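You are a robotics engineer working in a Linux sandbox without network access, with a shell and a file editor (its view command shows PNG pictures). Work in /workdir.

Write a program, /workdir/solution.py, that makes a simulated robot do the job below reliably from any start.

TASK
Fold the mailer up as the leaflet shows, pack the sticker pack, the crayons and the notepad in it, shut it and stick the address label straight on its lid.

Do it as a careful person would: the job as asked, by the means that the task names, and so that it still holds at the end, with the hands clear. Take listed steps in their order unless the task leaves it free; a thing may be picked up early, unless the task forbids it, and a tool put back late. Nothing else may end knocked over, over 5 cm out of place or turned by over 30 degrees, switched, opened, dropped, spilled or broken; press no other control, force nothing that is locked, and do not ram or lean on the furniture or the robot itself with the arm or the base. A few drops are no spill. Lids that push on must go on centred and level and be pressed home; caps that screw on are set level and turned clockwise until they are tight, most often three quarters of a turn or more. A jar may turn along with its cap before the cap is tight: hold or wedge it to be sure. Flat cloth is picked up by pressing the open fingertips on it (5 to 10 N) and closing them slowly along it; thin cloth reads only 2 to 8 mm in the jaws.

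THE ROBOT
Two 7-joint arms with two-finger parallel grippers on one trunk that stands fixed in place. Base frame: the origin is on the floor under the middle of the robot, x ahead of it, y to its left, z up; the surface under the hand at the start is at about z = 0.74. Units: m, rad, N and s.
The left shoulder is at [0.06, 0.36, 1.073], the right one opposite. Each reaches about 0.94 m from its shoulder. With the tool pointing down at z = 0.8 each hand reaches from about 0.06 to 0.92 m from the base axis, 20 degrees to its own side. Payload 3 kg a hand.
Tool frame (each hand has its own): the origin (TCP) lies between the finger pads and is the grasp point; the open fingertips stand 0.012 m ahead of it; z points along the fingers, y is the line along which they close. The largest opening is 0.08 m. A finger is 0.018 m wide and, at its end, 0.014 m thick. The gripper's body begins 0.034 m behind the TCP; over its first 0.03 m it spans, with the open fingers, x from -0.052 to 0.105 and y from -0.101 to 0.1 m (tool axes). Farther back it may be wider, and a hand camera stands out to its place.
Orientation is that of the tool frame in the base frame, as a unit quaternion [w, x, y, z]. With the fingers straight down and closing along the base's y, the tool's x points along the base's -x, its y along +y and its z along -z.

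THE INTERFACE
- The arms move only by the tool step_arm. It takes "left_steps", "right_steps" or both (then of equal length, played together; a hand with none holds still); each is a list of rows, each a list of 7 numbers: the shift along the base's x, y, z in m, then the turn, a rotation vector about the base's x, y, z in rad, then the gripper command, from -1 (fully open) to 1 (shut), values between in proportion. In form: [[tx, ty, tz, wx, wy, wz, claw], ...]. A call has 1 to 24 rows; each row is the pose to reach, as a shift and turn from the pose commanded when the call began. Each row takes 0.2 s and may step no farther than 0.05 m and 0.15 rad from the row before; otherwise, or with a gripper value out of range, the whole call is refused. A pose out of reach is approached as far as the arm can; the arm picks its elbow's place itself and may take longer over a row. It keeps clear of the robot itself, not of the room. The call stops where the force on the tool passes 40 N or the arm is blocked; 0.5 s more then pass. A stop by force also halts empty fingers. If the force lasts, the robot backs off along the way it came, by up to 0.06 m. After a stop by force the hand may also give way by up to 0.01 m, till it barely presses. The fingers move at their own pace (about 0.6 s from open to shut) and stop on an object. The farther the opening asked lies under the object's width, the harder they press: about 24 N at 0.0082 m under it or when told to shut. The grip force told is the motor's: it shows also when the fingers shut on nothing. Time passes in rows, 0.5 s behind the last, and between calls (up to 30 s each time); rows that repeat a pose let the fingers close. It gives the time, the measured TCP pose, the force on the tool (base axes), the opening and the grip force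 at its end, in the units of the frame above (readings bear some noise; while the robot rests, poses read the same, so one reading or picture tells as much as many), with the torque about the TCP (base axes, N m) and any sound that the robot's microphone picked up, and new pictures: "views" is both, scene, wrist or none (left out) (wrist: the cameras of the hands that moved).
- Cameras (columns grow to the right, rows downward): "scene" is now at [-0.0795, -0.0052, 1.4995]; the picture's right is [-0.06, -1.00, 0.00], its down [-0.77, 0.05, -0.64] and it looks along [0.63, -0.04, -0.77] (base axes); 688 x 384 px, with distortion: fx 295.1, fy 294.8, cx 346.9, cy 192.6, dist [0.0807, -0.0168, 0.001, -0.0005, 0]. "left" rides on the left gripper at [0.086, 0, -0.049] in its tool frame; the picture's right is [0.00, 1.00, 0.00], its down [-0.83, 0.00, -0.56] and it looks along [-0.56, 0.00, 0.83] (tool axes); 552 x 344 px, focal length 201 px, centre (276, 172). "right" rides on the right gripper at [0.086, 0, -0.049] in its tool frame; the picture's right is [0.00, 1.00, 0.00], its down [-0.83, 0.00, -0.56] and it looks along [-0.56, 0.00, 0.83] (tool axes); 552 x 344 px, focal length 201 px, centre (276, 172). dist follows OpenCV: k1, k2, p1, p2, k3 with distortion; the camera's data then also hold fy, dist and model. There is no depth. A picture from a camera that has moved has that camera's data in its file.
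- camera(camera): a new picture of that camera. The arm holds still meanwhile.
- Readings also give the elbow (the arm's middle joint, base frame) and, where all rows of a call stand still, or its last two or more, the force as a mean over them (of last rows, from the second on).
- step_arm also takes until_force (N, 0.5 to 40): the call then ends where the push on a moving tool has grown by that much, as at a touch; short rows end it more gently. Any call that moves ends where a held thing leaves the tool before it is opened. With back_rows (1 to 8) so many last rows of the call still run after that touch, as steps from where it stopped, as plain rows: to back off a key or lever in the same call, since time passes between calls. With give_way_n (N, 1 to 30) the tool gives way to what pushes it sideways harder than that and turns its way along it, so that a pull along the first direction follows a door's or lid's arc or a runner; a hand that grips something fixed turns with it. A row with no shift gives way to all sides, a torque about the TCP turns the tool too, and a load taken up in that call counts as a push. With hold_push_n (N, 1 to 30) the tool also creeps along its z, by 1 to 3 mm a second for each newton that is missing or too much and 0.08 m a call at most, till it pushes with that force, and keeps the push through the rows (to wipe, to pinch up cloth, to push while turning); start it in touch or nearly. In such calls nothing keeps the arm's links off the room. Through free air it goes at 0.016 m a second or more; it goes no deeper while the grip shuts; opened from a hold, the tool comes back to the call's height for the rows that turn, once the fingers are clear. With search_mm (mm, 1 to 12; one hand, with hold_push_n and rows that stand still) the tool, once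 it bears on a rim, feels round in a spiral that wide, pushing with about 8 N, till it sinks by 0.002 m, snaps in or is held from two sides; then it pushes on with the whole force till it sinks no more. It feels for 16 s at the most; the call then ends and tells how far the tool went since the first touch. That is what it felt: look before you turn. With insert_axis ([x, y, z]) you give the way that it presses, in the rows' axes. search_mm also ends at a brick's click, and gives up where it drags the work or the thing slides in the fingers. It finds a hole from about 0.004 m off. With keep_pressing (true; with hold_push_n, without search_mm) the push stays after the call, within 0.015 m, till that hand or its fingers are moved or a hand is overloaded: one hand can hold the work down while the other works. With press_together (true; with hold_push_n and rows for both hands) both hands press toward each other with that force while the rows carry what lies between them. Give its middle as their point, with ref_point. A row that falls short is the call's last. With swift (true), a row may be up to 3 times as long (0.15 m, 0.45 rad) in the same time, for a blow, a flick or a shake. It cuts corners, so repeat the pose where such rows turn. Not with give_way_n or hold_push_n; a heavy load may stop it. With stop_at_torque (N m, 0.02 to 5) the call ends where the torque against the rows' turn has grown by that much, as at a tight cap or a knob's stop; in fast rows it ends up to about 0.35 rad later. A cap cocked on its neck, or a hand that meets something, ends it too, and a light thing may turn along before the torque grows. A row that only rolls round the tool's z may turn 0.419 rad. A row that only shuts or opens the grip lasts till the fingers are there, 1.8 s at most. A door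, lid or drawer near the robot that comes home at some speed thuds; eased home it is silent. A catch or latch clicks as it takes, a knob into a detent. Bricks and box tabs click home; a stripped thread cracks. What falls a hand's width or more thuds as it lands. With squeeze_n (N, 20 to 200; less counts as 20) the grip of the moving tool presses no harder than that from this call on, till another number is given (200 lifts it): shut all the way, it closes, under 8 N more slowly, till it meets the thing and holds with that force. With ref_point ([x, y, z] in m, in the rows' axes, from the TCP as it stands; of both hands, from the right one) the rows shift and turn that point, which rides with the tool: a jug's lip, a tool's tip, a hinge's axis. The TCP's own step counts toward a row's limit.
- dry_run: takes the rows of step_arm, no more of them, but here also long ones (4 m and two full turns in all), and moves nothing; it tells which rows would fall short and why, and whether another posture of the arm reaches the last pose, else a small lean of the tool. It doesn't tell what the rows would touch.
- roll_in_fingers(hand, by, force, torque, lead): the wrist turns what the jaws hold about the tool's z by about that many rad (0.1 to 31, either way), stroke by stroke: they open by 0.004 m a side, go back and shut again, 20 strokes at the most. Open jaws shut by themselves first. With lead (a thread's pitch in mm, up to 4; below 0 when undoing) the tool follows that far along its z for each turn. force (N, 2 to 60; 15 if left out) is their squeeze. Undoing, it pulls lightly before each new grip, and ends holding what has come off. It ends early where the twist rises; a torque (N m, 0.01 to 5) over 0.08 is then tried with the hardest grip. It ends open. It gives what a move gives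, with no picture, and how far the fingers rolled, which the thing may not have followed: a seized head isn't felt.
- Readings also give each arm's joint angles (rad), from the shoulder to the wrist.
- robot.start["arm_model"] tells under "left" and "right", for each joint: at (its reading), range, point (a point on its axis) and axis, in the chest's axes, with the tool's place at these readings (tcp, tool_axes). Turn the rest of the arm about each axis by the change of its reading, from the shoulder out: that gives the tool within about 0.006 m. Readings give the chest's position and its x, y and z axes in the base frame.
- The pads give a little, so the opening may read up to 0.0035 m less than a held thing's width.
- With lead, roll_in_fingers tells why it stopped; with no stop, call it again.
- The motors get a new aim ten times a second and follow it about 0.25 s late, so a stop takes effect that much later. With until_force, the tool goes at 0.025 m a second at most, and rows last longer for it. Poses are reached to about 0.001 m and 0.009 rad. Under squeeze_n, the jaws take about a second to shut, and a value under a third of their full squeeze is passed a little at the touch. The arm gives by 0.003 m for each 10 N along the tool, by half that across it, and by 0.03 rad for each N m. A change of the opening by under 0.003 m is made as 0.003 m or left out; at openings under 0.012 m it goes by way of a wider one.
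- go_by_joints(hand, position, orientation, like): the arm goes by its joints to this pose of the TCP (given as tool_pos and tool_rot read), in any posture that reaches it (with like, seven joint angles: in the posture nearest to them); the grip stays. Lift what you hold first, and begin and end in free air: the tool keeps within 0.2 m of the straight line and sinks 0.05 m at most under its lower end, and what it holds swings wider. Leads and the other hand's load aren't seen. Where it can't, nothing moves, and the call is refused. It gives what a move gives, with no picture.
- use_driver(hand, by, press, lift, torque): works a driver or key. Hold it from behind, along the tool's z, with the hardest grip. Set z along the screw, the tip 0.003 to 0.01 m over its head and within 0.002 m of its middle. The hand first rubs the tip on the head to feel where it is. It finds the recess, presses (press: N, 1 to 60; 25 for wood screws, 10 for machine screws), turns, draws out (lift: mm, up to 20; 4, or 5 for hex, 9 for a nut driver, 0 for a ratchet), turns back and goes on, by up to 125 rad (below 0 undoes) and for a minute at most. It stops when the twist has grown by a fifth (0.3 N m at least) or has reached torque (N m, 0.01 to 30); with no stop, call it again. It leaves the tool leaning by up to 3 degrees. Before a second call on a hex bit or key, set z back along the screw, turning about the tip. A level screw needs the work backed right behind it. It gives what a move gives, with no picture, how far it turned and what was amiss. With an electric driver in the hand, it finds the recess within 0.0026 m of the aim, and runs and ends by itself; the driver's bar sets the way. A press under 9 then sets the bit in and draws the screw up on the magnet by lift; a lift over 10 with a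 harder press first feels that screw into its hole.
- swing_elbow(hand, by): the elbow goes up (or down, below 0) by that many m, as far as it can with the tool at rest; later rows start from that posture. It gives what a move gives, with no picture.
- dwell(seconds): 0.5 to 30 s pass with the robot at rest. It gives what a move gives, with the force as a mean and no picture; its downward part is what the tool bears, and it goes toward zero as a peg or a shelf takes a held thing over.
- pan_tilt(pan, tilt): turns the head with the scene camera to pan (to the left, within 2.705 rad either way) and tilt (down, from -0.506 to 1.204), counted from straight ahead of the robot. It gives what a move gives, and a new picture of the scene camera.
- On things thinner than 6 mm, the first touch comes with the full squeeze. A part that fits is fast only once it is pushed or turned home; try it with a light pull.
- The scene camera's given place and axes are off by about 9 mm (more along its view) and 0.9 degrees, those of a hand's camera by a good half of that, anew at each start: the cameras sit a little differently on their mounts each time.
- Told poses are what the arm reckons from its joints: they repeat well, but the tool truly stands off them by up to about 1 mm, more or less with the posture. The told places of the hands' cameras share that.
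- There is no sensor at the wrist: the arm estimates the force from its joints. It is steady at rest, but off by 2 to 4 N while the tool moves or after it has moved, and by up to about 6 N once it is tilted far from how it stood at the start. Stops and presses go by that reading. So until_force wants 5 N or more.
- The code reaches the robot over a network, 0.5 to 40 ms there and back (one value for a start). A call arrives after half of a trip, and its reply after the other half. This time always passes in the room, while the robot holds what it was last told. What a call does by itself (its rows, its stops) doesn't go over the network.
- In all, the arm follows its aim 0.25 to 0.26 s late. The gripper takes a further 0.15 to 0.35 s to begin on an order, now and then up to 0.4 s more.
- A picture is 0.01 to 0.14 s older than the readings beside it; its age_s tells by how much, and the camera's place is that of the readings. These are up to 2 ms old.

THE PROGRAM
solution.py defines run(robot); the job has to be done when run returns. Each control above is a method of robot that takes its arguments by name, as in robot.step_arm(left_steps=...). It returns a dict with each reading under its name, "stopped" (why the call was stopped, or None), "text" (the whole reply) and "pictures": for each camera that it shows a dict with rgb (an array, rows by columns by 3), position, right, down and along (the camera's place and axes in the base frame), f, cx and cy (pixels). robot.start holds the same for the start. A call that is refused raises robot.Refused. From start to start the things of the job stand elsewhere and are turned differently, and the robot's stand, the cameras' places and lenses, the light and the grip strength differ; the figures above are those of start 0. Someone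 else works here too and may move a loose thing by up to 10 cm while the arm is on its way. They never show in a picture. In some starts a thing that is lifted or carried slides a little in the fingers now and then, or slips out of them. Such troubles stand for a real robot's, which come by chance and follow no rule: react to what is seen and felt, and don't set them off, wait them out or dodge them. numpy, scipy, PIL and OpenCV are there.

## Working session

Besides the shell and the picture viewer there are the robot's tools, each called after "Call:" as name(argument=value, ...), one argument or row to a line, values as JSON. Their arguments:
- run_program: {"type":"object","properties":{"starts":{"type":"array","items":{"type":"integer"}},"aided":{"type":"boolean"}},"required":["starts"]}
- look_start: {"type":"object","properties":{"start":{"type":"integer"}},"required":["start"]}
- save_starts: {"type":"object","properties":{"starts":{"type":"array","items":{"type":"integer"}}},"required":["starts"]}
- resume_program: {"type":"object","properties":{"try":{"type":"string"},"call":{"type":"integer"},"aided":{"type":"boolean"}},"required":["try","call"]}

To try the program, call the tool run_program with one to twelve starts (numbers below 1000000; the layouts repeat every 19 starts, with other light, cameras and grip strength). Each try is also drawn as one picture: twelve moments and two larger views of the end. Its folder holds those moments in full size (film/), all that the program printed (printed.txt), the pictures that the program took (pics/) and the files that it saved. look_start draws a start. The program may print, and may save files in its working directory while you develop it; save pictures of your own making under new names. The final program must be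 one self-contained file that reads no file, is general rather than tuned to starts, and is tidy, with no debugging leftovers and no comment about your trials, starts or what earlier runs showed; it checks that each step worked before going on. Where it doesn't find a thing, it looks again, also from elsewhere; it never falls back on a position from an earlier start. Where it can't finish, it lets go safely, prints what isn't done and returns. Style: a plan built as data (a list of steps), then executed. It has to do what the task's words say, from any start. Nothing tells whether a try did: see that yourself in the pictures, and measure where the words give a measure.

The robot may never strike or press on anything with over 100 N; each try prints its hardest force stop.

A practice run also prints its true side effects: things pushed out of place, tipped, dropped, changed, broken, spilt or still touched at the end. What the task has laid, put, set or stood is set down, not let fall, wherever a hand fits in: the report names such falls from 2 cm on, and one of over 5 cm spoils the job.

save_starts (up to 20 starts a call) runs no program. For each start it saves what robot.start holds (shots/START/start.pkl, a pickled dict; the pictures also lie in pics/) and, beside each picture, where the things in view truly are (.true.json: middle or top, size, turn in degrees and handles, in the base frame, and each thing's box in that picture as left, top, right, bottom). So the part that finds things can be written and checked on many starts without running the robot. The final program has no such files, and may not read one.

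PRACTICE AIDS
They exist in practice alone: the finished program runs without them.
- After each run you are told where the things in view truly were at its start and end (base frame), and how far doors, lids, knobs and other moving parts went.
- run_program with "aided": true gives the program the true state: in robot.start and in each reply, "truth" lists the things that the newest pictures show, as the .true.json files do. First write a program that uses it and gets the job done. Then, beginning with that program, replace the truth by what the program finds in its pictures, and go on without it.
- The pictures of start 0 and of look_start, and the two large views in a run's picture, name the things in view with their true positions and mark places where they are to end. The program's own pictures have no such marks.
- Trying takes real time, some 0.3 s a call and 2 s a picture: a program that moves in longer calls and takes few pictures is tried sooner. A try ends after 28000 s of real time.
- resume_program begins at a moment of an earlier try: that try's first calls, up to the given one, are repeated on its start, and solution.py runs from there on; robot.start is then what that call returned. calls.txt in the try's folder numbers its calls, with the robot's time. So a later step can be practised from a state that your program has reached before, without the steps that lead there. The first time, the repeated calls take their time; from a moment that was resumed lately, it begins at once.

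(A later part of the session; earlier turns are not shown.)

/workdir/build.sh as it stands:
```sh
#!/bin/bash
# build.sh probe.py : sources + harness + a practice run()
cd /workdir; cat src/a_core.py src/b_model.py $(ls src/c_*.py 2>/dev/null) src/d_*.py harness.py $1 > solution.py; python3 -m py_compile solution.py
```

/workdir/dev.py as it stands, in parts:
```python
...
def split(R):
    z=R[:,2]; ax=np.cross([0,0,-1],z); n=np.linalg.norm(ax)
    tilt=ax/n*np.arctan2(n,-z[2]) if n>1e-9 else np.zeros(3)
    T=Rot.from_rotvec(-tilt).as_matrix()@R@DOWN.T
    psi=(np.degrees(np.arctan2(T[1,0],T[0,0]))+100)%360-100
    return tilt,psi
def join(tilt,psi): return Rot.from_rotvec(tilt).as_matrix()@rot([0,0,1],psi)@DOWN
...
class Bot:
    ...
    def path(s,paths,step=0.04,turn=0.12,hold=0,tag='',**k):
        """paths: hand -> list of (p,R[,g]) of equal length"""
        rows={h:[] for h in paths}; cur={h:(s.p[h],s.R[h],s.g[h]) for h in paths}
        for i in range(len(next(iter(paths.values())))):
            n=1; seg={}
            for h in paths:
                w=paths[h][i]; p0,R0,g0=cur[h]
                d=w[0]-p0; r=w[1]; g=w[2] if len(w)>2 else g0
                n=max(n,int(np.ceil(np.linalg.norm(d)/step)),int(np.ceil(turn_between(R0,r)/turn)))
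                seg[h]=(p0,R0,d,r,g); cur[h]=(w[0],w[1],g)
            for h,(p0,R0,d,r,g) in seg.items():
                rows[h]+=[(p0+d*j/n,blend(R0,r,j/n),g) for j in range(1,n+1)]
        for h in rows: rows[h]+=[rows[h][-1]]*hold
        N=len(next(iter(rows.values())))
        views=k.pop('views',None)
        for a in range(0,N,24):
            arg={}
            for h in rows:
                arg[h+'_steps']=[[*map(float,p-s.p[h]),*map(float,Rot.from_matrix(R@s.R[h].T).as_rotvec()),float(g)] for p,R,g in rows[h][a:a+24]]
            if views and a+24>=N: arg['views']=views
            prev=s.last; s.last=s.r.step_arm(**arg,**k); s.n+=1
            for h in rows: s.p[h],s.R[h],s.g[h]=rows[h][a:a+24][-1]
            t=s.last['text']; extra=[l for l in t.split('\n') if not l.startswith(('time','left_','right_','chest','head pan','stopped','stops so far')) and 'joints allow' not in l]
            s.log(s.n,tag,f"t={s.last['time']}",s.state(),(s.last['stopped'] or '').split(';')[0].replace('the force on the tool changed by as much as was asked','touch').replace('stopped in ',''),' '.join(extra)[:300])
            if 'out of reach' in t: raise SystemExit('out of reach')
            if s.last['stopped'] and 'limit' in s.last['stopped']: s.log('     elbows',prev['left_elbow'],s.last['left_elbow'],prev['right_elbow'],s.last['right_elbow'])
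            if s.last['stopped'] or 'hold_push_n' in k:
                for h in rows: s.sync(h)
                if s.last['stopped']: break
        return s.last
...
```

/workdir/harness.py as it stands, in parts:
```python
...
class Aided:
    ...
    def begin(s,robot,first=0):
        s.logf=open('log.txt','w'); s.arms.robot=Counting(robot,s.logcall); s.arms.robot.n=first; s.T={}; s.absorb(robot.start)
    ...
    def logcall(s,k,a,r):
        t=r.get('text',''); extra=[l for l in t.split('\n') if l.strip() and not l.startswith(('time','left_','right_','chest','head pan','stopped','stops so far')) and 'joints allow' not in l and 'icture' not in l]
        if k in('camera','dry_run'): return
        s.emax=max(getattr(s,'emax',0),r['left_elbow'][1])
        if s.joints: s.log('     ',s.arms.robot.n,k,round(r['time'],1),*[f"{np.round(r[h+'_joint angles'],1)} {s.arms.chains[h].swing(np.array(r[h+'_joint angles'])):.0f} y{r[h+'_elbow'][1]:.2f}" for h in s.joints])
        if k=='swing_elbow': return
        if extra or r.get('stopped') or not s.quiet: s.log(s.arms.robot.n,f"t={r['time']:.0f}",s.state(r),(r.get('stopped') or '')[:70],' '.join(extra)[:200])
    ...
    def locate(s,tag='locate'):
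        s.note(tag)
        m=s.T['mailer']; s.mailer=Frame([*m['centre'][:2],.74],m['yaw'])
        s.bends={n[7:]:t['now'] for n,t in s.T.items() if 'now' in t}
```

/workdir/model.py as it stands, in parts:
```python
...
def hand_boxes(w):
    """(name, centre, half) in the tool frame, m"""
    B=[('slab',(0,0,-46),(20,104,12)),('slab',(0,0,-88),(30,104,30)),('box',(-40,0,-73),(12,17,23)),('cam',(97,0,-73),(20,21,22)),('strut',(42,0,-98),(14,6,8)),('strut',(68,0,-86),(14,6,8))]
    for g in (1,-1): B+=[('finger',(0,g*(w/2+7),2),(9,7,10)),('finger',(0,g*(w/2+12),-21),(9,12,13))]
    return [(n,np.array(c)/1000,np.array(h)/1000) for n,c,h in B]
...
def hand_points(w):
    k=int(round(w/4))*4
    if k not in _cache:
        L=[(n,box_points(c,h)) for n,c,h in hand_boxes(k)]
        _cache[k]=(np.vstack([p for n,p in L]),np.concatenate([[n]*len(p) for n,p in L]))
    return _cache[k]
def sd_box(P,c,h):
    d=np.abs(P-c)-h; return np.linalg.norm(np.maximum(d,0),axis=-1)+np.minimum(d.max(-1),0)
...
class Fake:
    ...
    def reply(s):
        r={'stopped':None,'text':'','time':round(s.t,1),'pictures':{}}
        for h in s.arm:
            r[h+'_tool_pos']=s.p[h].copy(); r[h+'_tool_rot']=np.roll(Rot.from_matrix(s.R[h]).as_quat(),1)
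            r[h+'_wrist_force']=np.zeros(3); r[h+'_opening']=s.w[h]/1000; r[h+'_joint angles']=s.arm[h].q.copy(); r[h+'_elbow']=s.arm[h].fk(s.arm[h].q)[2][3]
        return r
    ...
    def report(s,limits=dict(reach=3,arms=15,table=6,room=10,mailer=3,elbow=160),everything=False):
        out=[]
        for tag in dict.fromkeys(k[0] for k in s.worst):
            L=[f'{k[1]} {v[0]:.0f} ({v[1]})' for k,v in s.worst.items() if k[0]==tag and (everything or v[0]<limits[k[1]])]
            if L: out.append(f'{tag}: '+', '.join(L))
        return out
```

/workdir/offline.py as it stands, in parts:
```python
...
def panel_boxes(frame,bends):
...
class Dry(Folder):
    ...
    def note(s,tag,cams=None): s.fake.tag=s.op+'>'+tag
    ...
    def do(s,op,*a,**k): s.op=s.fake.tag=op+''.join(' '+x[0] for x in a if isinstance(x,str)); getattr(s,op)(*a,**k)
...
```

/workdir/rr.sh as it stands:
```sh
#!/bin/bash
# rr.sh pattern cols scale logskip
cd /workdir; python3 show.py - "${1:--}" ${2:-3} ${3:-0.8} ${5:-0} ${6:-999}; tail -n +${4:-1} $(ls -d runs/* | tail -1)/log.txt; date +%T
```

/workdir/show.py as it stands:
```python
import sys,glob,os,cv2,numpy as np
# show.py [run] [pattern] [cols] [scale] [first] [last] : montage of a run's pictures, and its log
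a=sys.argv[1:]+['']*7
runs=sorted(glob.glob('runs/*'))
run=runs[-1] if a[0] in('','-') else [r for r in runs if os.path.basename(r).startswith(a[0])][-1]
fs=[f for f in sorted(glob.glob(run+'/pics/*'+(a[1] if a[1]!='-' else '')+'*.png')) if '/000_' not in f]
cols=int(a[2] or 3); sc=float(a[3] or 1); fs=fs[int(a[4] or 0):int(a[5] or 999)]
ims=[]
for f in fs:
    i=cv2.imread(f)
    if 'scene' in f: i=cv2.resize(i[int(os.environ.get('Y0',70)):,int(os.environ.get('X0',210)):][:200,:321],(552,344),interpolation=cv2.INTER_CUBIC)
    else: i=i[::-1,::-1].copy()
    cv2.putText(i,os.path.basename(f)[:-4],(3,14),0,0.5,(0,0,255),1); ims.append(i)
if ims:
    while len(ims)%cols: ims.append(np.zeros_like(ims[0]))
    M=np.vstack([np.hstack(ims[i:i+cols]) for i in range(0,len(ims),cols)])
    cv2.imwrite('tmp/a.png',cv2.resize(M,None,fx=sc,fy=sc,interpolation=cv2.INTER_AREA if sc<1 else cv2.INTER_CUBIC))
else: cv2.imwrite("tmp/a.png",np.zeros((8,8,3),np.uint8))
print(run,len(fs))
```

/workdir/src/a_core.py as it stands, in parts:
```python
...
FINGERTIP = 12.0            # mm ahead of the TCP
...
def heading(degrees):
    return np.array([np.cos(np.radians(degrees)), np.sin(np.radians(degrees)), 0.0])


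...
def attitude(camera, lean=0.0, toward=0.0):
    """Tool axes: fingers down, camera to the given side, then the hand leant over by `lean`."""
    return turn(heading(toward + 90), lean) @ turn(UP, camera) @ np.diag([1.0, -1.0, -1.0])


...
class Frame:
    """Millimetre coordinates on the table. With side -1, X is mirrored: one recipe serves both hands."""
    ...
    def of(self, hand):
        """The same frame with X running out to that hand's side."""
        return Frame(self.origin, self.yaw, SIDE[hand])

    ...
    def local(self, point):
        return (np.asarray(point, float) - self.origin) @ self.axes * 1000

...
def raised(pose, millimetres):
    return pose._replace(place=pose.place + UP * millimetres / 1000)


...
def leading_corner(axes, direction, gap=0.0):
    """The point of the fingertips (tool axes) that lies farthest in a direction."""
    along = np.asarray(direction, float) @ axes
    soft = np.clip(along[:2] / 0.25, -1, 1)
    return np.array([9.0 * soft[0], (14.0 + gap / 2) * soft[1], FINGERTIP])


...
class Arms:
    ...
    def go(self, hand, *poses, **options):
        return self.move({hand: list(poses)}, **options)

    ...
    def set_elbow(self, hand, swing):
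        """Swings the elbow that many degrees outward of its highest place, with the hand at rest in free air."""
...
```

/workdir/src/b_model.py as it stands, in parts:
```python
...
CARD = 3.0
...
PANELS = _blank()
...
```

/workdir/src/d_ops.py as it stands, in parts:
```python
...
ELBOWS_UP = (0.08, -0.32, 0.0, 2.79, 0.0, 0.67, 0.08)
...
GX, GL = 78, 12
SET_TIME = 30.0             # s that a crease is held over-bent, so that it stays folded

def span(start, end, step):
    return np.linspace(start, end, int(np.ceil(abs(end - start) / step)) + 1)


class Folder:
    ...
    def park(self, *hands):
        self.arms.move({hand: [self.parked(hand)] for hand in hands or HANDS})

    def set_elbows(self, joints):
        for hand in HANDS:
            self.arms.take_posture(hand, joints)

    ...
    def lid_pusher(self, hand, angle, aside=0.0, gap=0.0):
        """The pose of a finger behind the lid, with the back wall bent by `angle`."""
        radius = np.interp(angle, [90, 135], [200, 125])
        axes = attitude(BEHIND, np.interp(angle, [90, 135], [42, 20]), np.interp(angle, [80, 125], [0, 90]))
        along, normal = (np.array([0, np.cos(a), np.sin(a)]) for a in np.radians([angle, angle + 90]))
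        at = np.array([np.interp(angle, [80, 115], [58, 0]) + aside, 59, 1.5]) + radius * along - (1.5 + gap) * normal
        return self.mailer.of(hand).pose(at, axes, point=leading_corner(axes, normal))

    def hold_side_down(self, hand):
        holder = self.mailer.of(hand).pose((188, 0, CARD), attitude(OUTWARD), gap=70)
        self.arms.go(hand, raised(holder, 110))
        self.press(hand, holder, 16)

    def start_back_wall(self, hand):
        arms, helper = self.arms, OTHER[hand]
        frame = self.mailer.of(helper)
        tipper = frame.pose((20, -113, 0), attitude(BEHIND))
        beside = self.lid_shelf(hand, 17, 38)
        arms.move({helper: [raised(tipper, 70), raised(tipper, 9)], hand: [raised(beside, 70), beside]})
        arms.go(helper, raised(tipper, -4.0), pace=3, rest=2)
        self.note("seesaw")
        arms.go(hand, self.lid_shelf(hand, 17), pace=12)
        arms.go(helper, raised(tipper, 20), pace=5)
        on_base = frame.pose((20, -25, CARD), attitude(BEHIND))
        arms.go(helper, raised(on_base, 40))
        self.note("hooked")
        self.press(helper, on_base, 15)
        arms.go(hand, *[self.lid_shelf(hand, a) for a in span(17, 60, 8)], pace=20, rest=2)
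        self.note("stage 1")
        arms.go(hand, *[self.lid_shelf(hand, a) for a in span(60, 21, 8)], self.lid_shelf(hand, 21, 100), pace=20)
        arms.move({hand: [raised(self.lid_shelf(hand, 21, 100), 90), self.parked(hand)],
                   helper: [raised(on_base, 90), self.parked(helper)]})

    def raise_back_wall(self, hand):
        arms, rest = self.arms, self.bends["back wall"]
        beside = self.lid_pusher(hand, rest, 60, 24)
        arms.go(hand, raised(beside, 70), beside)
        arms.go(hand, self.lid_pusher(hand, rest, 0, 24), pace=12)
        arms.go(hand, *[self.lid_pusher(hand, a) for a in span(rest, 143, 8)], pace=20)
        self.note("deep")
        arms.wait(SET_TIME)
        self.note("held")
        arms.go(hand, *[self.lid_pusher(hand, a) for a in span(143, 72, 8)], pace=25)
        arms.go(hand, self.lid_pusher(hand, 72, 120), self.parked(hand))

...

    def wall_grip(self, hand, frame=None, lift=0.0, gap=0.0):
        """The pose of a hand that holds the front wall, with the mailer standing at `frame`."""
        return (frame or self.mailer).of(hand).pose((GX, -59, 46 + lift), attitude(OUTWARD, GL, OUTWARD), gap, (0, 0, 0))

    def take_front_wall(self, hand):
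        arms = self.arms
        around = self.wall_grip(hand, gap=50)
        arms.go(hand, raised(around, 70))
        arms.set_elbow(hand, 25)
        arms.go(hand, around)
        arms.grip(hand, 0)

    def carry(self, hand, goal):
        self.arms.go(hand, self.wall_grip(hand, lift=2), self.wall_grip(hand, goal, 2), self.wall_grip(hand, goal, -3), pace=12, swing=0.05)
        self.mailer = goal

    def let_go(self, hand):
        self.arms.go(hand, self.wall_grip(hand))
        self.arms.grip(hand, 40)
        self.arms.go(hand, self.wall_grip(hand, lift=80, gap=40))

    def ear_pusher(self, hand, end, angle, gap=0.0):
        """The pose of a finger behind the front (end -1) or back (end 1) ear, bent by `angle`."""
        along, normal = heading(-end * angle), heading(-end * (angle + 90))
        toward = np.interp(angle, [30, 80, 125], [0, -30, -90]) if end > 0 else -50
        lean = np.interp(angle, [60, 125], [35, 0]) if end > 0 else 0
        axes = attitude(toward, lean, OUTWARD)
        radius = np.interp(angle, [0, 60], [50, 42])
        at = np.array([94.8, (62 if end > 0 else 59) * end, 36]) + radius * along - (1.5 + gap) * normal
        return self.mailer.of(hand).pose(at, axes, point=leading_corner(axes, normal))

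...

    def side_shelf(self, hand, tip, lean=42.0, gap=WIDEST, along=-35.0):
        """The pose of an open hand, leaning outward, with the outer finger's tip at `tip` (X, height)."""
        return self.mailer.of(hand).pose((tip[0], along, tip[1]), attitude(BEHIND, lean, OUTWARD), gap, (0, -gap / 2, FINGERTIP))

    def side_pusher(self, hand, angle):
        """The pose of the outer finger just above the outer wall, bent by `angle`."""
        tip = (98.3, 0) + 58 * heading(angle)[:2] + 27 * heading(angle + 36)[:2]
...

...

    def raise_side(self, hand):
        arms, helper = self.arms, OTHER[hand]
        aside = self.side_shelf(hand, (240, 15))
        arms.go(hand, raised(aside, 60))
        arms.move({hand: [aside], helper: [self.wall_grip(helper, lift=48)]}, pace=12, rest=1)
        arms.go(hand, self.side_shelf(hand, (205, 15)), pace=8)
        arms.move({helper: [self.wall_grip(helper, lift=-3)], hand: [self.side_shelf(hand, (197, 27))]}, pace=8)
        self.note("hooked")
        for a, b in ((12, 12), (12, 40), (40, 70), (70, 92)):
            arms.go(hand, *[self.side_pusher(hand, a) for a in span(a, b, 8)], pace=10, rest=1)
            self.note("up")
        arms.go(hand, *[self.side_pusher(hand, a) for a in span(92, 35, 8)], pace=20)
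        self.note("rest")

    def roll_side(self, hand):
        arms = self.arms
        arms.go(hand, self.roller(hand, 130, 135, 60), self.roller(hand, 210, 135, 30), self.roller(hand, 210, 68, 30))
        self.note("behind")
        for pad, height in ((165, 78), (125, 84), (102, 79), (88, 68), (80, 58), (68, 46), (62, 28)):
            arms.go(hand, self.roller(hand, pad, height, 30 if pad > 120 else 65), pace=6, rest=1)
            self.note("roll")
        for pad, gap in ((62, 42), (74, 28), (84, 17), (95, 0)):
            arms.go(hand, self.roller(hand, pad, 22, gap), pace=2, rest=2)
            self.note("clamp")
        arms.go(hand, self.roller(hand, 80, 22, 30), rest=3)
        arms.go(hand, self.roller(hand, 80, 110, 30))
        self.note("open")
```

View /workdir/tmp/a.png

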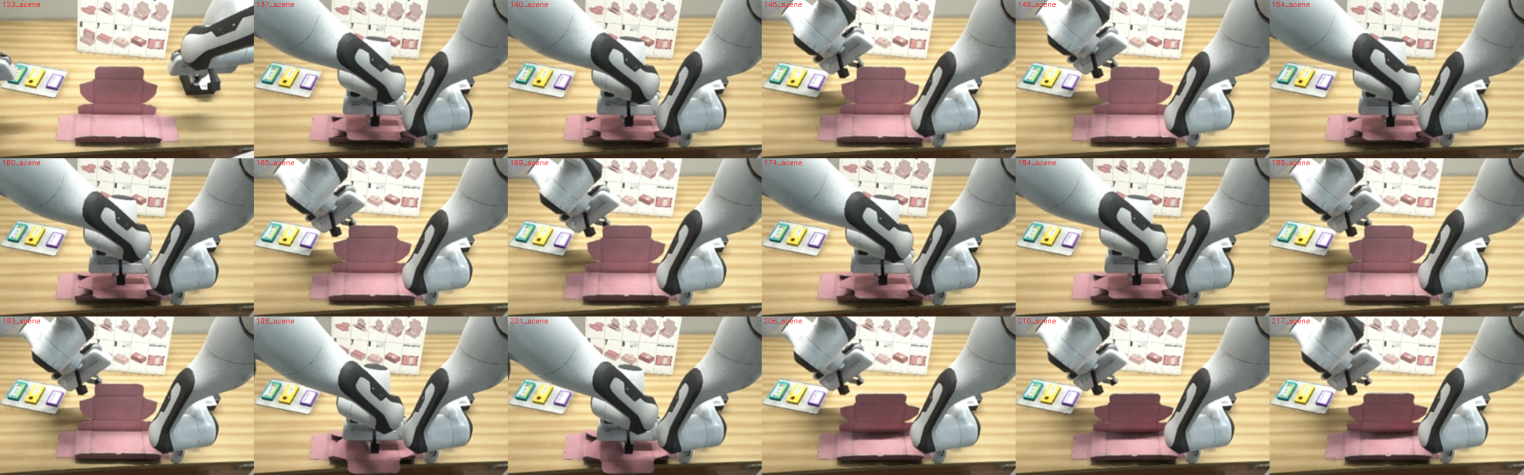

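```bash
cd /workdir && cat > tmp/t4.py <<'E'
exec(open('offline.py').read())
import itertools
from scipy.optimize import differential_evolution
d=Dry(0); d.mailer=Frame([.42,-.08,.74],-90); F=d.mailer.of('left')
hold=d.wall_grip('right')
def clear(pose,bends,hide):
    P,n=model.hand_points(pose.gap); P=P@pose.axes.T+pose.place; body=n!='finger'
    out={'table':1000*(P[body,2].min()-.743)}
    Q=(P-hold.place)@hold.axes
    out['holder']=1000*min(model.sd_box(Q,c,h).min() for m,c,h in model.hand_boxes(3))
    for name,c,R,half in panel_boxes(d.mailer,bends):
        if name[2:] in ('lid','left lid wing','tuck flap','front wall','left front ear','back wall'):
            out[name[2:]]=1000*model.sd_box((P-c)@R,0,half).min()
    return out
def pose(al,c,lean,toward,g,r,z):
    along,normal=heading(-al),heading(-al-90); axes=attitude(c,lean,toward)
    s=np.clip(normal@axes[:,0]/.25,-1,1); side=-np.sign(normal@axes[:,1])
    return F.pose(np.array([94.8,60,z])+r*along-1.5*normal,axes,g,(9*s,side*g/2,12))
for al in (0,20,40,60,80,100,115,125):
    best=[]
    for c,lean,dt,g in itertools.product(range(-al-10,-al+50,10),(10,20,30,35),(0,20,40),(16,30,50,70)):
        if g<5+18*np.tan(np.radians(abs(al+c))) or c<-100: continue
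        o=clear(pose(al,c,lean,c+dt,g,46,34),{'front wall':90,'back wall':91,'left front ear':70},())
        k=min(o,key=lambda k:o[k]+(10 if k in('table','back wall','left front ear') else 0)); best.append((round(o[k]+(10 if k in('table','back wall','left front ear') else 0)),k,c,lean,c+dt,g))
    best.sort(reverse=True); print(al,best[:5])
E
time python3 tmp/t4.py
```

```text
0 [(35, 'left lid wing', 30, 20, 30, 70), (34, 'left lid wing', 40, 30, 60, 70), (34, 'left lid wing', 40, 20, 40, 70), (34, 'left lid wing', 10, 30, 10, 70), (33, 'table', 40, 30, 40, 70)]
20 [(36, 'left lid wing', 10, 20, 10, 70), (34, 'left lid wing', 20, 30, 40, 70), (33, 'table', 20, 30, 20, 70), (33, 'table', 20, 30, 20, 50), (33, 'table', 10, 30, 10, 70)]
40 [(35, 'left lid wing', 0, 30, 20, 70), (33, 'table', 0, 30, 0, 70), (33, 'table', 0, 30, 0, 50), (31, 'left lid wing', 0, 20, 0, 70), (31, 'left lid wing', 0, 20, 0, 50)]
60 [(24, 'left lid wing', -70, 35, -50, 50), (24, 'left lid wing', -70, 35, -50, 16), (23, 'left lid wing', -40, 35, 0, 16), (22, 'left lid wing', -70, 35, -50, 70), (22, 'left lid wing', -70, 35, -50, 30)]
80 [(23, 'left lid wing', -70, 35, -30, 70), (23, 'left lid wing', -70, 35, -30, 50), (23, 'left lid wing', -70, 35, -30, 30), (23, 'left lid wing', -70, 35, -30, 16), (22, 'left front ear', -80, 30, -60, 70)]
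100 [(19, 'left lid wing', -80, 20, -60, 30), (19, 'left front ear', -70, 30, -30, 70), (19, 'left front ear', -70, 30, -30, 50), (18, 'left lid wing', -70, 30, -30, 30), (18, 'left lid wing', -70, 20, -50, 30)]
115 [(17, 'left front ear', -75, 30, -35, 50), (16, 'left lid wing', -75, 30, -35, 30), (16, 'left front ear', -75, 35, -35, 70), (16, 'holder', -85, 20, -65, 16), (15, 'lid', -75, 20, -55, 30)]
125 [(16, 'left front ear', -85, 35, -45, 30), (14, 'left front ear', -95, 35, -55, 16), (14, 'left front ear', -95, 30, -55, 16), (14, 'holder', -85, 30, -45, 30), (11, 'left front ear', -95, 30, -55, 30)]
real	0m4.893s
user	0m4.484s
sys	0m0.210s
```

```bash
cd /workdir && python3 - <<'E'
s=open('src/d_ops.py').read()
a=s.index('    def ear_pusher'); b=s.index('    def side_shelf')
s=s[:a]+'''    def front_ear_pusher(self, hand, angle, slack=0.0):
        """The pose of a finger behind the front ear, bent by `angle`."""
        axes, normal = attitude(-50), heading(angle + 90)
        at = (94.8, -59, 36) + np.interp(angle, [0, 60], [50, 42]) * heading(angle) - (CARD / 2 + slack) * normal
        return self.mailer.of(hand).pose(at, axes, point=leading_corner(axes, normal))

    def back_ear_pusher(self, hand, angle, slack=0.0):
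        """The pose of a hand astride the back ear, bent by `angle`; it keeps in front of the lid."""
        camera, toward, gap = (np.interp(angle, [10, 40, 60, 80, 125], values) for values in
                               ([0, -15, -45, -65, -85], [0, -5, -20, -32, -45], [60, 50, 35, 30, 30]))
        axes, normal = attitude(camera, 30, toward), heading(-angle - 90)
        at = (94.8, 60, 34) + 44 * heading(-angle) - (CARD / 2 + slack) * normal
        return self.mailer.of(hand).pose(at, axes, gap, (leading_corner(axes, normal)[0], -gap / 2, FINGERTIP))

    def fold_front_ear(self, hand):
        arms, pusher = self.arms, self.front_ear_pusher
        arms.go(hand, raised(pusher(hand, 0, 14), 70), pusher(hand, 0, 14))
        arms.go(hand, *[pusher(hand, a) for a in span(0, 135, 15)], pace=12, rest=3)
        self.note("ear")
        arms.go(hand, *[pusher(hand, a, 3) for a in span(135, 60, 15)], pusher(hand, 55, 15), raised(pusher(hand, 55, 15), 50), pace=20)

    def fold_back_ear(self, hand):
        arms, pusher = self.arms, self.back_ear_pusher
        astride = pusher(hand, 0, 18)
        aside = astride._replace(place=astride.place + self.mailer.of(hand).axes[:, 0] * 0.03)
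        arms.go(hand, raised(aside, 50), aside, astride)
        self.note("astride")
        arms.go(hand, *[pusher(hand, a) for a in span(0, 128, 12)], pace=12, rest=3)
        self.note("ear")
        clear = pusher(hand, 62, 10)
        arms.go(hand, *[pusher(hand, a, 3) for a in span(128, 70, 15)], clear, clear._replace(place=clear.place - 0.05 * clear.axes[:, 2]), pace=20)

'''+s[b:]
s=s.replace("radius = np.interp(angle, [90, 135], [200, 125])","radius = np.interp(angle, [90, 135, 150, 160], [200, 120, 72, 52])")
s=s.replace("np.interp(angle, [90, 135], [42, 20]), np.interp(angle, [80, 125], [0, 90]))","np.interp(angle, [90, 135], [42, 22]), np.interp(angle, [80, 125], [0, 90]))")
s=s.replace("span(rest, 143, 8)","span(rest, 160, 5)").replace("span(143, 72, 8)","span(160, 80, 5)").replace("self.lid_pusher(hand, 72, 120)","self.lid_pusher(hand, 80, 120)")
s=s.replace("SET_TIME = 30.0 ","SET_TIME = 20.0 ")
open('src/d_ops.py','w').write(s)
E
cat > tmp/t.py <<'E'
exec(open('offline.py').read())
d=Dry(0); d.mailer=Frame([.379,-.08,.74],-90); d.bends={'front wall':81,'back wall':76}
d.do('park'); d.do('set_elbows',ELBOWS_UP); d.fake.worst={}
d.do('hold_side_down','right')
for a in span(76,160,5):
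    d.bends['back wall']=min(a,158); d.fake.tag='deep'; d.arms.aim['left']=d.arms.aim['left'] if a>76 else d.arms.aim['left']
    if a==76: d.fake.tag='to'
    d.arms.go('left',d.lid_pusher('left',a),pace=100)
print(d.fake.report(everything=True)[-1])
for y,work,hold in ((-.08,'left','right'),(0.01,'right','left')):
    d=Dry(0); d.mailer=Frame([.42,y,.74],-90); d.bends={'front wall':90,'back wall':90}
    d.do('park'); d.do('set_elbows',ELBOWS_UP)
    d.fake.worst={}
    d.do('take_front_wall',hold)
    d.hide=tuple(n for n in PANELS if n.startswith(work) and 'wing' not in n)
    d.do('fold_front_ear',work); d.do('fold_back_ear',work); d.do('raise_side',work); d.do('roll_side',work)
    r=d.fake.reply()
    print(work,np.round(r['left_elbow'],2),np.round(r['right_elbow'],2)); print('   '+'\n   '.join(d.fake.report(dict(reach=3,arms=18,table=6,room=10,mailer=10,elbow=160))))
E
python3 tmp/t.py
```

```text
deep: reach 41 (l j4), arms 30 (bar/bar), table 56 (l slab), room 158 (l slab/tray), mailer 4 (l slab/m tuck flap), elbow 354 ()
left [0.2  0.31 1.36] [ 0.25 -0.39  1.33]
   take_front_wall r: mailer 1 (r slab/m right lid wing)
   fold_front_ear l: arms 13 (slab/box), mailer 0 (l slab/m left lid wing)
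   fold_front_ear l>ear: arms 16 (slab/box), mailer -1 (l slab/m left lid wing)
   fold_back_ear l: mailer 6 (l box/m left lid wing)
   fold_back_ear l>astride: reach 0 (l j6), arms 14 (slab/box), mailer 0 (l box/m left lid wing)
   fold_back_ear l>ear: reach 1 (l j6), arms 15 (slab/box)
   raise_side l: elbow 139 ()
   roll_side l: elbow 155 ()
right [0.27 0.36 1.32] [ 0.15 -0.29  1.38]
   take_front_wall l: mailer 5 (l slab/m left lid wing)
   fold_front_ear r: arms 14 (box/slab), mailer 0 (r slab/m right lid wing)
   fold_front_ear r>ear: arms 16 (box/slab), mailer -1 (r slab/m right lid wing)
   fold_back_ear r: mailer 6 (r box/m right lid wing)
   fold_back_ear r>astride: reach 1 (r j5), arms 14 (box/slab), mailer 0 (r box/m right lid wing)
   fold_back_ear r>ear: arms 15 (box/slab)
```

```bash
cd /workdir && python3 - <<'E'
s=open('src/d_ops.py').read()
s=s.replace('''        axes, normal = attitude(-50), heading(angle + 90)
''','''        axes, normal = attitude(np.interp(angle, [40, 100], [-55, -75]), 8, -30), heading(angle + 90)
''')
s=s.replace('''[10, 40, 60, 80, 125], values) for values in
                               ([0, -15, -45, -65, -85], [0, -5, -20, -32, -45], [60, 50, 35, 30, 30]))''','''[10, 40, 55, 70, 125], values) for values in
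                               ([0, 0, -25, -62, -85], [0, 0, -15, -38, -45], [66, 66, 55, 36, 30]))''')
open('src/d_ops.py','w').write(s)
E
cat > tmp/t5.py <<'E'
exec(open('tmp/t4.py').read().split('def pose')[0])
for f,B in ((d.front_ear_pusher,{}),(d.back_ear_pusher,{'left front ear':70})):
  for al in range(0,136,9):
    o=clear(f('left',al),{'front wall':90,'back wall':91,**B},())
    if not B: o.pop('left front ear')
    print(al,[(k,round(v)) for k,v in sorted(o.items(),key=lambda kv:kv[1])[:3]])
E
python3 tmp/t5.py
```

```text
0 [('front wall', 32), ('table', 70), ('left lid wing', 88)]
9 [('front wall', 25), ('table', 70), ('left lid wing', 80)]
18 [('front wall', 19), ('table', 70), ('left lid wing', 72)]
27 [('front wall', 18), ('left lid wing', 64), ('table', 69)]
36 [('front wall', 23), ('left lid wing', 55), ('lid', 65)]
45 [('front wall', 25), ('left lid wing', 49), ('lid', 58)]
54 [('front wall', 24), ('left lid wing', 44), ('lid', 52)]
63 [('front wall', 23), ('left lid wing', 40), ('lid', 47)]
72 [('front wall', 22), ('left lid wing', 36), ('lid', 43)]
81 [('front wall', 20), ('left lid wing', 33), ('lid', 39)]
90 [('front wall', 19), ('left lid wing', 31), ('lid', 36)]
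99 [('front wall', 23), ('left lid wing', 25), ('lid', 29)]
108 [('left lid wing', 19), ('lid', 23), ('front wall', 26)]
117 [('left lid wing', 15), ('lid', 20), ('front wall', 27)]
126 [('left lid wing', 17), ('lid', 18), ('holder', 26)]
135 [('holder', 20), ('left lid wing', 21), ('lid', 22)]
0 [('left lid wing', 23), ('left front ear', 24), ('table', 27)]
9 [('table', 25), ('left front ear', 27), ('left lid wing', 30)]
18 [('table', 23), ('left front ear', 29), ('left lid wing', 36)]
27 [('table', 23), ('left front ear', 27), ('left lid wing', 39)]
36 [('table', 23), ('left front ear', 23), ('back wall', 37)]
45 [('left front ear', 12), ('table', 23), ('front wall', 24)]
54 [('left front ear', 3), ('front wall', 10), ('table', 24)]
63 [('left front ear', -1), ('front wall', 11), ('table', 26)]
72 [('left front ear', 13), ('front wall', 20), ('left lid wing', 21)]
81 [('left front ear', 11), ('front wall', 20), ('left lid wing', 22)]
90 [('left front ear', 8), ('front wall', 20), ('left lid wing', 23)]
99 [('left front ear', 8), ('left lid wing', 22), ('front wall', 23)]
108 [('left front ear', 5), ('left lid wing', 20), ('lid', 24)]
117 [('left front ear', 7), ('left lid wing', 17), ('lid', 20)]
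126 [('left front ear', 9), ('left lid wing', 14), ('holder', 15)]
135 [('left lid wing', 10), ('lid', 10), ('front wall', 12)]
```

```bash
cd /workdir && sed -i "s/{'left front ear':70}/{'left front ear':0}/" tmp/t5.py && python3 tmp/t5.py | tail -16
python3 - <<'E'
s=open('src/d_ops.py').read()
s=s.replace('''        arms.go(hand, raised(around, 70))
        arms.set_elbow(hand, 25)
''','''        beside = self.wall_grip(hand, lift=90, gap=50, aside=110)
        arms.go(hand, beside, raised(around, 70))
        arms.set_elbow(hand, 25)
''')
s=s.replace("def wall_grip(self, hand, frame=None, lift=0.0, gap=0.0):","def wall_grip(self, hand, frame=None, lift=0.0, gap=0.0, aside=0.0):").replace("pose((GX, -59, 46 + lift)","pose((GX + aside, -59, 46 + lift)")
open('src/d_ops.py','w').write(s)
E
sed -i "s/d.do('fold_front_ear',work); d.do('fold_back_ear',work)/d.do('fold_back_ear',work); d.do('fold_front_ear',work)/" tmp/t.py; python3 tmp/t.py
```

```text
0 [('left lid wing', 23), ('table', 27), ('left front ear', 31)]
9 [('table', 25), ('left front ear', 27), ('left lid wing', 30)]
18 [('table', 23), ('left front ear', 24), ('left lid wing', 36)]
27 [('left front ear', 18), ('table', 23), ('left lid wing', 39)]
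36 [('left front ear', 12), ('table', 23), ('back wall', 37)]
45 [('left front ear', 0), ('table', 23), ('front wall', 24)]
54 [('left front ear', 0), ('front wall', 10), ('table', 24)]
63 [('front wall', 11), ('left front ear', 13), ('table', 26)]
72 [('front wall', 20), ('left lid wing', 21), ('left front ear', 22)]
81 [('front wall', 20), ('left lid wing', 22), ('left front ear', 22)]
90 [('front wall', 20), ('left front ear', 22), ('left lid wing', 23)]
99 [('left front ear', 19), ('left lid wing', 22), ('front wall', 23)]
108 [('left front ear', 20), ('left lid wing', 20), ('lid', 24)]
117 [('left lid wing', 17), ('left front ear', 19), ('lid', 20)]
126 [('left lid wing', 14), ('holder', 15), ('lid', 15)]
135 [('left lid wing', 10), ('lid', 10), ('front wall', 12)]
deep: reach 41 (l j4), arms 30 (bar/bar), table 56 (l slab), room 158 (l slab/tray), mailer 4 (l slab/m tuck flap), elbow 354 ()
left [0.14 0.24 1.37] [ 0.25 -0.39  1.34]
   take_front_wall r: reach 1 (r j4), mailer 8 (r slab/m right lid wing)
   fold_back_ear l: mailer 3 (l box/m left lid wing)
   fold_back_ear l>astride: arms 14 (slab/box), mailer 3 (l box/m left lid wing)
   fold_back_ear l>ear: arms 15 (slab/box)
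right [0.27 0.36 1.32] [ 0.14 -0.28  1.38]
   fold_back_ear r: mailer 3 (r box/m right lid wing)
   fold_back_ear r>astride: arms 14 (box/slab), mailer 3 (r box/m right lid wing)
   fold_back_ear r>ear: arms 15 (box/slab)
```

```bash
cd /workdir && python3 - <<'E'
s=open('src/d_ops.py').read()
s=s.replace('''[10, 40, 55, 70, 125], values) for values in
                               ([0, 0, -25, -62, -85], [0, 0, -15, -38, -45], [66, 66, 55, 36, 30]))''','''[10, 40, 55, 70, 125], values) for values in
                               ([12, -3, -35, -62, -85], [12, 0, -18, -38, -45], [70, 48, 34, 30, 30]))''')
s=s.replace("astride = pusher(hand, 0, 18)","astride = pusher(hand, 0, 14)")
open('src/d_ops.py','w').write(s)
E
python3 tmp/t5.py | tail -16 | head -9; python3 tmp/t.py
cat > tmp/p.py <<'E'
class J(Aided,Folder): pass
def run(robot):
    j=J(robot); j.begin(robot,98); a=j.arms; j.quiet=True
    j.set_elbows(ELBOWS_UP); j.locate(); j.bends['back wall']=77
    j.hold_side_down('right'); j.raise_back_wall('left'); a.go('right',raised(a.aim['right'],110)); j.park(); j.locate('BACK')
    j.joints=('right',)
    j.take_front_wall('right'); j.joints=()
    j.carry('right',Frame([.42,-.08,.74],-90)); j.note('carried')
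    j.fold_back_ear('left'); j.fold_front_ear('left'); j.note('ears')
    j.raise_side('left'); j.roll_side('left')
    j.let_go('right'); j.park(); j.locate('END')
E
python3 - <<'E'
s=open('/workdir/src/d_ops.py').read()
s=s.replace('''        for a, b in ((12, 12), (12, 40), (40, 70), (70, 92)):
            arms.go(hand, *[self.side_pusher(hand, a) for a in span(a, b, 8)], pace=10, rest=1)
            self.note("up")
''','''        arms.go(hand, *[self.side_pusher(hand, a) for a in span(12, 92, 8)], pace=10, rest=1)
        self.note("up")
''').replace('''        self.note("behind")
''','').replace('''        self.note("hooked")
        arms.go(hand, *[self.side_pusher''','''        arms.go(hand, *[self.side_pusher''').replace('''            self.note("roll")''','''            if pad < 100: self.note("roll")''').replace('''        self.note("astride")
''','')
s=s.replace("(102, 79), (88, 68), (80, 58), (68, 46), (62, 28)","(102, 79), (84, 68), (72, 58), (62, 46), (60, 28)")
open('/workdir/src/d_ops.py','w').write(s)
E
./build.sh tmp/p.py
```

```text
0 [('table', 24), ('left lid wing', 33), ('back wall', 42)]
9 [('table', 23), ('left lid wing', 38), ('left front ear', 39)]
18 [('table', 23), ('left front ear', 33), ('left lid wing', 37)]
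27 [('table', 23), ('left front ear', 28), ('left lid wing', 36)]
36 [('left front ear', 21), ('table', 23), ('left lid wing', 34)]
45 [('left front ear', 18), ('table', 23), ('left lid wing', 29)]
54 [('left front ear', 13), ('left lid wing', 24), ('table', 25)]
63 [('front wall', 16), ('left front ear', 18), ('left lid wing', 22)]
72 [('front wall', 20), ('left lid wing', 21), ('left front ear', 22)]
deep: reach 41 (l j4), arms 30 (bar/bar), table 56 (l slab), room 158 (l slab/tray), mailer 4 (l slab/m tuck flap), elbow 354 ()
left [0.14 0.24 1.37] [ 0.25 -0.39  1.34]
   take_front_wall r: reach 1 (r j4), mailer 8 (r slab/m right lid wing)
   fold_back_ear l: mailer 1 (l box/m left lid wing)
   fold_back_ear l>astride: arms 14 (slab/box), mailer 8 (l box/m left lid wing)
   fold_back_ear l>ear: arms 15 (slab/box)
right [0.27 0.36 1.32] [ 0.14 -0.28  1.38]
   fold_back_ear r: mailer 1 (r box/m right lid wing)
   fold_back_ear r>astride: arms 14 (box/slab), mailer 8 (r box/m right lid wing)
   fold_back_ear r>ear: arms 15 (box/slab)
```

Call:
resume_program(
  try="030_start0",
  call=98,
  aided=true,
)

```text
start 0: the program crashed; ended at 209 s after 17 calls; force stops 1, the hardest at 49 N; side effects: mailer lid is still touched; mailer right inner is still touched; picture: runs/038_start0/film.png
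truly, at the start (base frame, m): mailer middle [0.471, -0.109, 0.741], turned -103.0 degrees; sticker pack middle [0.639, 0.254, 0.752], turned -17.0 degrees; mailer inside top [0.475, -0.11, 0.743], turned -103.0 degrees; crayons middle [0.662, 0.329, 0.753], turned -15.0 degrees; notepad middle [0.616, 0.176, 0.752], turned -18.0 degrees; address label middle [0.531, -0.439, 0.815], turned -89.0 degrees; order tray middle [0.64, 0.255, 0.745], turned -17.0 degrees; mailer left inner wall middle [0.516, 0.078, 0.741], turned to 0.0 degrees (shut 90.0, open 0.0); mailer right wall top middle [0.434, -0.264, 0.741], turned to 0.0 degrees (shut 90.0, open 0.0); mailer right outer wall middle [0.441, -0.233, 0.741], turned to -0.0 degrees (shut 90.0, open 0.0); mailer right back ear middle [0.527, -0.247, 0.741], turned to 0.0 degrees (shut 90.0, open 0.0); mailer right inner wall middle [0.426, -0.295, 0.741], turned to 0.0 degrees (shut 90.0, open 0.0); mailer left wall top middle [0.508, 0.047, 0.741], turned to 0.0 degrees (shut 90.0, open 0.0); mailer right front ear middle [0.358, -0.206, 0.741], turned to -0.0 degrees (shut 90.0, open 0.0); mailer right lid wing middle [0.616, -0.255, 0.741], turned to 0.0 degrees (shut 90.0, open 0.0); label feeder middle [0.572, -0.438, 0.777], turned -89.0 degrees
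truly, at the end (base frame, m): mailer middle [0.378, -0.078, 0.741], turned -94.0 degrees; sticker pack middle [0.64, 0.252, 0.752], turned -17.0 degrees; crayons middle [0.662, 0.328, 0.753], turned -15.0 degrees; notepad middle [0.613, 0.167, 0.752], turned -19.0 degrees; address label middle [0.531, -0.439, 0.815], turned -89.0 degrees; mailer right inner wall middle [0.365, -0.269, 0.742], turned to 0.4 degrees (shut 90.0, open 0.0); mailer right wall top middle [0.367, -0.238, 0.742], turned to -0.2 degrees (shut 90.0, open 0.0); mailer back wall middle [0.414, -0.081, 0.76], turned to 141.6 degrees (shut 90.0, open 0.0); mailer lid middle [0.342, -0.076, 0.806], turned to 8.8 degrees (shut 90.0, open 0.0); mailer right outer wall middle [0.369, -0.205, 0.742], turned to 0.0 degrees (shut 90.0, open 0.0); mailer right back ear middle [0.41, -0.201, 0.763], turned to -10.7 degrees (shut 90.0, open 0.0); mailer front wall middle [0.315, -0.074, 0.77], turned to 80.8 degrees (shut 90.0, open 0.0); mailer right front ear middle [0.306, -0.195, 0.769], turned to -0.9 degrees (shut 90.0, open 0.0); mailer right lid wing middle [0.333, -0.184, 0.807], turned to -0.6 degrees (shut 90.0, open 0.0); mailer left lid wing middle [0.348, 0.032, 0.806], turned to 0.0 degrees (shut 90.0, open 0.0); mailer tuck flap middle [0.27, -0.071, 0.847], turned to 0.0 degrees (shut 90.0, open 0.0)
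truly, parts that move: mailer left inner wall turns from 90 (shut) to 0 (open) degrees: 0 at the start, 0 to 0 on the way, -0 at the end; mailer right wall top turns from 90 (shut) to 0 (open) degrees: 0 at the start, -0.4 to 0 on the way, -0.2 at the end; mailer right outer wall turns from 90 (shut) to 0 (open) degrees: -0 at the start, -0 to -0 on the way, 0 at the end; mailer right back ear turns from 90 (shut) to 0 (open) degrees: 0 at the start, -10.7 to 0 on the way, -10.7 at the end; mailer right inner wall turns from 90 (shut) to 0 (open) degrees: 0 at the start, 0 to 0.5 on the way, 0.4 at the end; mailer left wall top turns from 90 (shut) to 0 (open) degrees: 0 at the start, 0 to 0 on the way, 0 at the end; mailer right front ear turns from 90 (shut) to 0 (open) degrees: -0 at the start, -1 to -0 on the way, -0.9 at the end; mailer right lid wing turns from 90 (shut) to 0 (open) degrees: 0 at the start, -0.6 to 1 on the way, -0.6 at the end
Traceback (most recent call last):
  File "solution.py", line 571, in run
    j.hold_side_down('right'); j.raise_back_wall('left'); a.go('right',raised(a.aim['right'],110)); j.park(); j.locate('BACK')
                               ~~~~~~~~~~~~~~~~~^^^^^^^^
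  File "solution.py", line 400, in raise_back_wall
    arms.go(hand, *[self.lid_pusher(hand, a) for a in span(rest, 160, 5)], pace=20)
    ~~~~~~~^^^^^^^^^^^^^^^^^^^^^^^^^^^^^^^^^^^^^^^^^^^^^^^^^^^^^^^^^^^^^^^^^^^^^^^^
  File "solution.py", line 214, in go
    return self.move({hand: list(poses)}, **options)
           ~~~~~~~~~^^^^^^^^^^^^^^^^^^^^^^^^^^^^^^^^
  File "solution.py", line 197, in move
    raise Trouble("a move was stopped: " + self.reply["stopped"])
<run_path>.Trouble: a move was stopped: stopped in row 9 (left hand): the force on the tool passed its limit at 49 N (the readings are from after the stop); the commanded pose is now the measured one
```

```bash
cd /workdir && ./rr.sh left 6 0.46
```

```text
runs/038_start0 1
  #103 locate:  | l -330,430,190 F -2,1,2 o0 e36 | r 330,430,190 F 1,0,-1 o0 e36 emax 0.36
115 t=209 l 3,6,44 F -2,1,5 o10 e18 | r 187,2,5 F 1,1,0 o70 e30 stopped in row 9 (left hand): the force on the tool passed its limit a 
12:49:53
```

View /workdir/tmp/a.png

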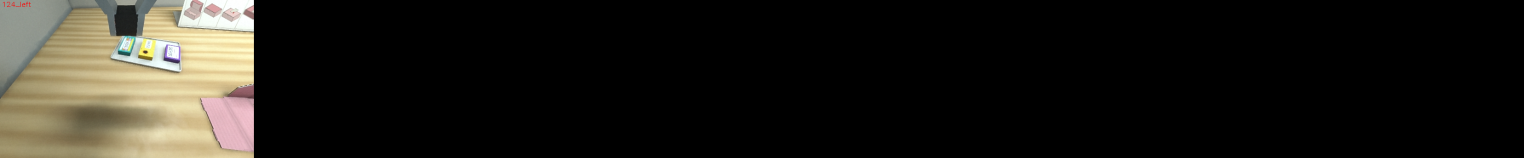

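```bash
cd /workdir && python3 - <<'E'
s=open('src/d_ops.py').read()
s=s.replace("radius = np.interp(angle, [90, 135, 150, 160], [200, 120, 72, 52])","radius = np.interp(angle, [90, 135], [200, 120])")
s=s.replace("span(rest, 160, 5)","span(rest, 154, 6)").replace("span(160, 80, 5)","span(154, 82, 6)").replace("self.lid_pusher(hand, 80, 120)","self.lid_pusher(hand, 82, 120)")
s=s.replace("SET_TIME = 20.0 ","SET_TIME = 25.0 ")
s=s.replace("at = (94.8, 60, 34) + 44 * heading(-angle)","at = (94.8, 60, 28) + np.interp(angle, [30, 85, 128], [46, 33, 50]) * heading(-angle)")
s=s.replace("arms.go(hand, raised(aside, 50), aside, astride)","arms.go(hand, raised(aside, 25), aside, astride)").replace("axes[:, 0] * 0.03)","axes[:, 0] * 0.045)")
s=s.replace("self.wall_grip(helper, lift=48)","self.wall_grip(helper, lift=40)").replace("(240, 15)","(240, 14)").replace("(205, 15)","(206, 14)").replace("along=-35.0","along=-42.0")
open('src/d_ops.py','w').write(s)
s=open('harness.py').read()
s=s.replace("        o=[]\n","""        o=[]
        if 'mailer back wall' not in seen and 'mailer' in seen:
            m=seen['mailer']; F=Frame(m['centre'],m['yaw'])
            for n in ('mailer left back ear','mailer right back ear','mailer lid'):
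                if n in seen and 'pivot' in seen[n]:
                    p=F.local(seen[n]['pivot']); o.append(f"bw~{np.degrees(np.arctan2(p[2],p[1]-59)):.0f}")
""")
open('harness.py','w').write(s)
E
python3 tmp/t.py; ./build.sh tmp/p.py
```

```text
deep: reach 41 (l j4), arms 19 (bar/bar), table 80 (l slab), room 154 (l finger/stand), mailer 4 (l slab/m tuck flap), elbow 354 ()
left [0.14 0.24 1.37] [ 0.25 -0.39  1.33]
   take_front_wall r: reach 1 (r j4), mailer 8 (r slab/m right lid wing)
   fold_back_ear l: arms 12 (slab/box), mailer 3 (l box/m left lid wing)
   fold_back_ear l>ear: arms 15 (slab/box), mailer 8 (l box/m left lid wing)
   raise_side l: table 5 (l slab)
right [0.27 0.37 1.32] [ 0.14 -0.28  1.38]
   fold_back_ear r: arms 11 (box/slab), mailer 3 (r box/m right lid wing)
   fold_back_ear r>ear: arms 13 (box/slab), mailer 8 (r box/m right lid wing)
   raise_side r: table 5 (r slab)
```

Call:
resume_program(
  try="030_start0",
  call=98,
  aided=true,
)

```text
start 0: the program ran to its end; ended at 339 s after 144 calls; force stops 0; side effects: none; picture: runs/039_start0/film.png
truly, at the start (base frame, m): mailer middle [0.471, -0.109, 0.741], turned -103.0 degrees; sticker pack middle [0.639, 0.254, 0.752], turned -17.0 degrees; mailer inside top [0.475, -0.11, 0.743], turned -103.0 degrees; crayons middle [0.662, 0.329, 0.753], turned -15.0 degrees; notepad middle [0.616, 0.176, 0.752], turned -18.0 degrees; address label middle [0.531, -0.439, 0.815], turned -89.0 degrees; order tray middle [0.64, 0.255, 0.745], turned -17.0 degrees; mailer left inner wall middle [0.516, 0.078, 0.741], turned to 0.0 degrees (shut 90.0, open 0.0); mailer right wall top middle [0.434, -0.264, 0.741], turned to 0.0 degrees (shut 90.0, open 0.0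); mailer right outer wall middle [0.441, -0.233, 0.741], turned to -0.0 degrees (shut 90.0, open 0.0); mailer right back ear middle [0.527, -0.247, 0.741], turned to 0.0 degrees (shut 90.0, open 0.0); mailer right inner wall middle [0.426, -0.295, 0.741], turned to 0.0 degrees (shut 90.0, open 0.0); mailer left wall top middle [0.508, 0.047, 0.741], turned to 0.0 degrees (shut 90.0, open 0.0); mailer right front ear middle [0.358, -0.206, 0.741], turned to -0.0 degrees (shut 90.0, open 0.0); mailer right lid wing middle [0.616, -0.255, 0.741], turned to 0.0 degrees (shut 90.0, open 0.0); label feeder middle [0.572, -0.438, 0.777], turned -89.0 degrees
truly, at the end (base frame, m): mailer middle [0.357, -0.155, 0.741], turned -97.0 degrees; sticker pack middle [0.64, 0.252, 0.752], turned -17.0 degrees; mailer inside top [0.361, -0.156, 0.743], turned -97.0 degrees; crayons middle [0.662, 0.328, 0.753], turned -15.0 degrees; notepad middle [0.613, 0.167, 0.752], turned -19.0 degrees; address label middle [0.531, -0.439, 0.815], turned -89.0 degrees; mailer right lid wing middle [0.422, -0.273, 0.856], turned to 0.7 degrees (shut 90.0, open 0.0); label feeder middle [0.572, -0.438, 0.777], turned -89.0 degrees; order tray middle [0.64, 0.253, 0.745], turned -17.0 degrees; mailer tuck flap middle [0.444, -0.167, 0.937], turned to 0.0 degrees (shut 90.0, open 0.0); mailer right back ear middle [0.408, -0.284, 0.768], turned to -1.0 degrees (shut 90.0, open 0.0); mailer right inner wall middle [0.333, -0.345, 0.742], turned to 0.2 degrees (shut 90.0, open 0.0); mailer lid middle [0.436, -0.165, 0.855], turned to 8.8 degrees (shut 90.0, open 0.0); mailer right wall top middle [0.337, -0.314, 0.742], turned to -0.2 degrees (shut 90.0, open 0.0); mailer left inner wall middle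 [0.381, 0.035, 0.742], turned to -0.0 degrees (shut 90.0, open 0.0); mailer right outer wall middle [0.341, -0.282, 0.742], turned to 0.0 degrees (shut 90.0, open 0.0)
truly, parts that move: mailer left inner wall turns from 90 (shut) to 0 (open) degrees: 0 at the start, 0 to 0 on the way, -0 at the end; mailer right wall top turns from 90 (shut) to 0 (open) degrees: 0 at the start, -0.4 to 0 on the way, -0.2 at the end; mailer right outer wall turns from 90 (shut) to 0 (open) degrees: -0 at the start, -0 to -0 on the way, 0 at the end; mailer right back ear turns from 90 (shut) to 0 (open) degrees: 0 at the start, -12 to 0 on the way, -1 at the end; mailer right inner wall turns from 90 (shut) to 0 (open) degrees: 0 at the start, 0 to 0.4 on the way, 0.2 at the end; mailer left wall top turns from 90 (shut) to 0 (open) degrees: 0 at the start, 0 to 0.3 on the way, 0.3 at the end; mailer right front ear turns from 90 (shut) to 0 (open) degrees: -0 at the start, -1 to -0 on the way, -0.9 at the end; mailer right lid wing turns from 90 (shut) to 0 (open) degrees: 0 at the start, 0 to 3.5 on the way, 0.7 at the end
```

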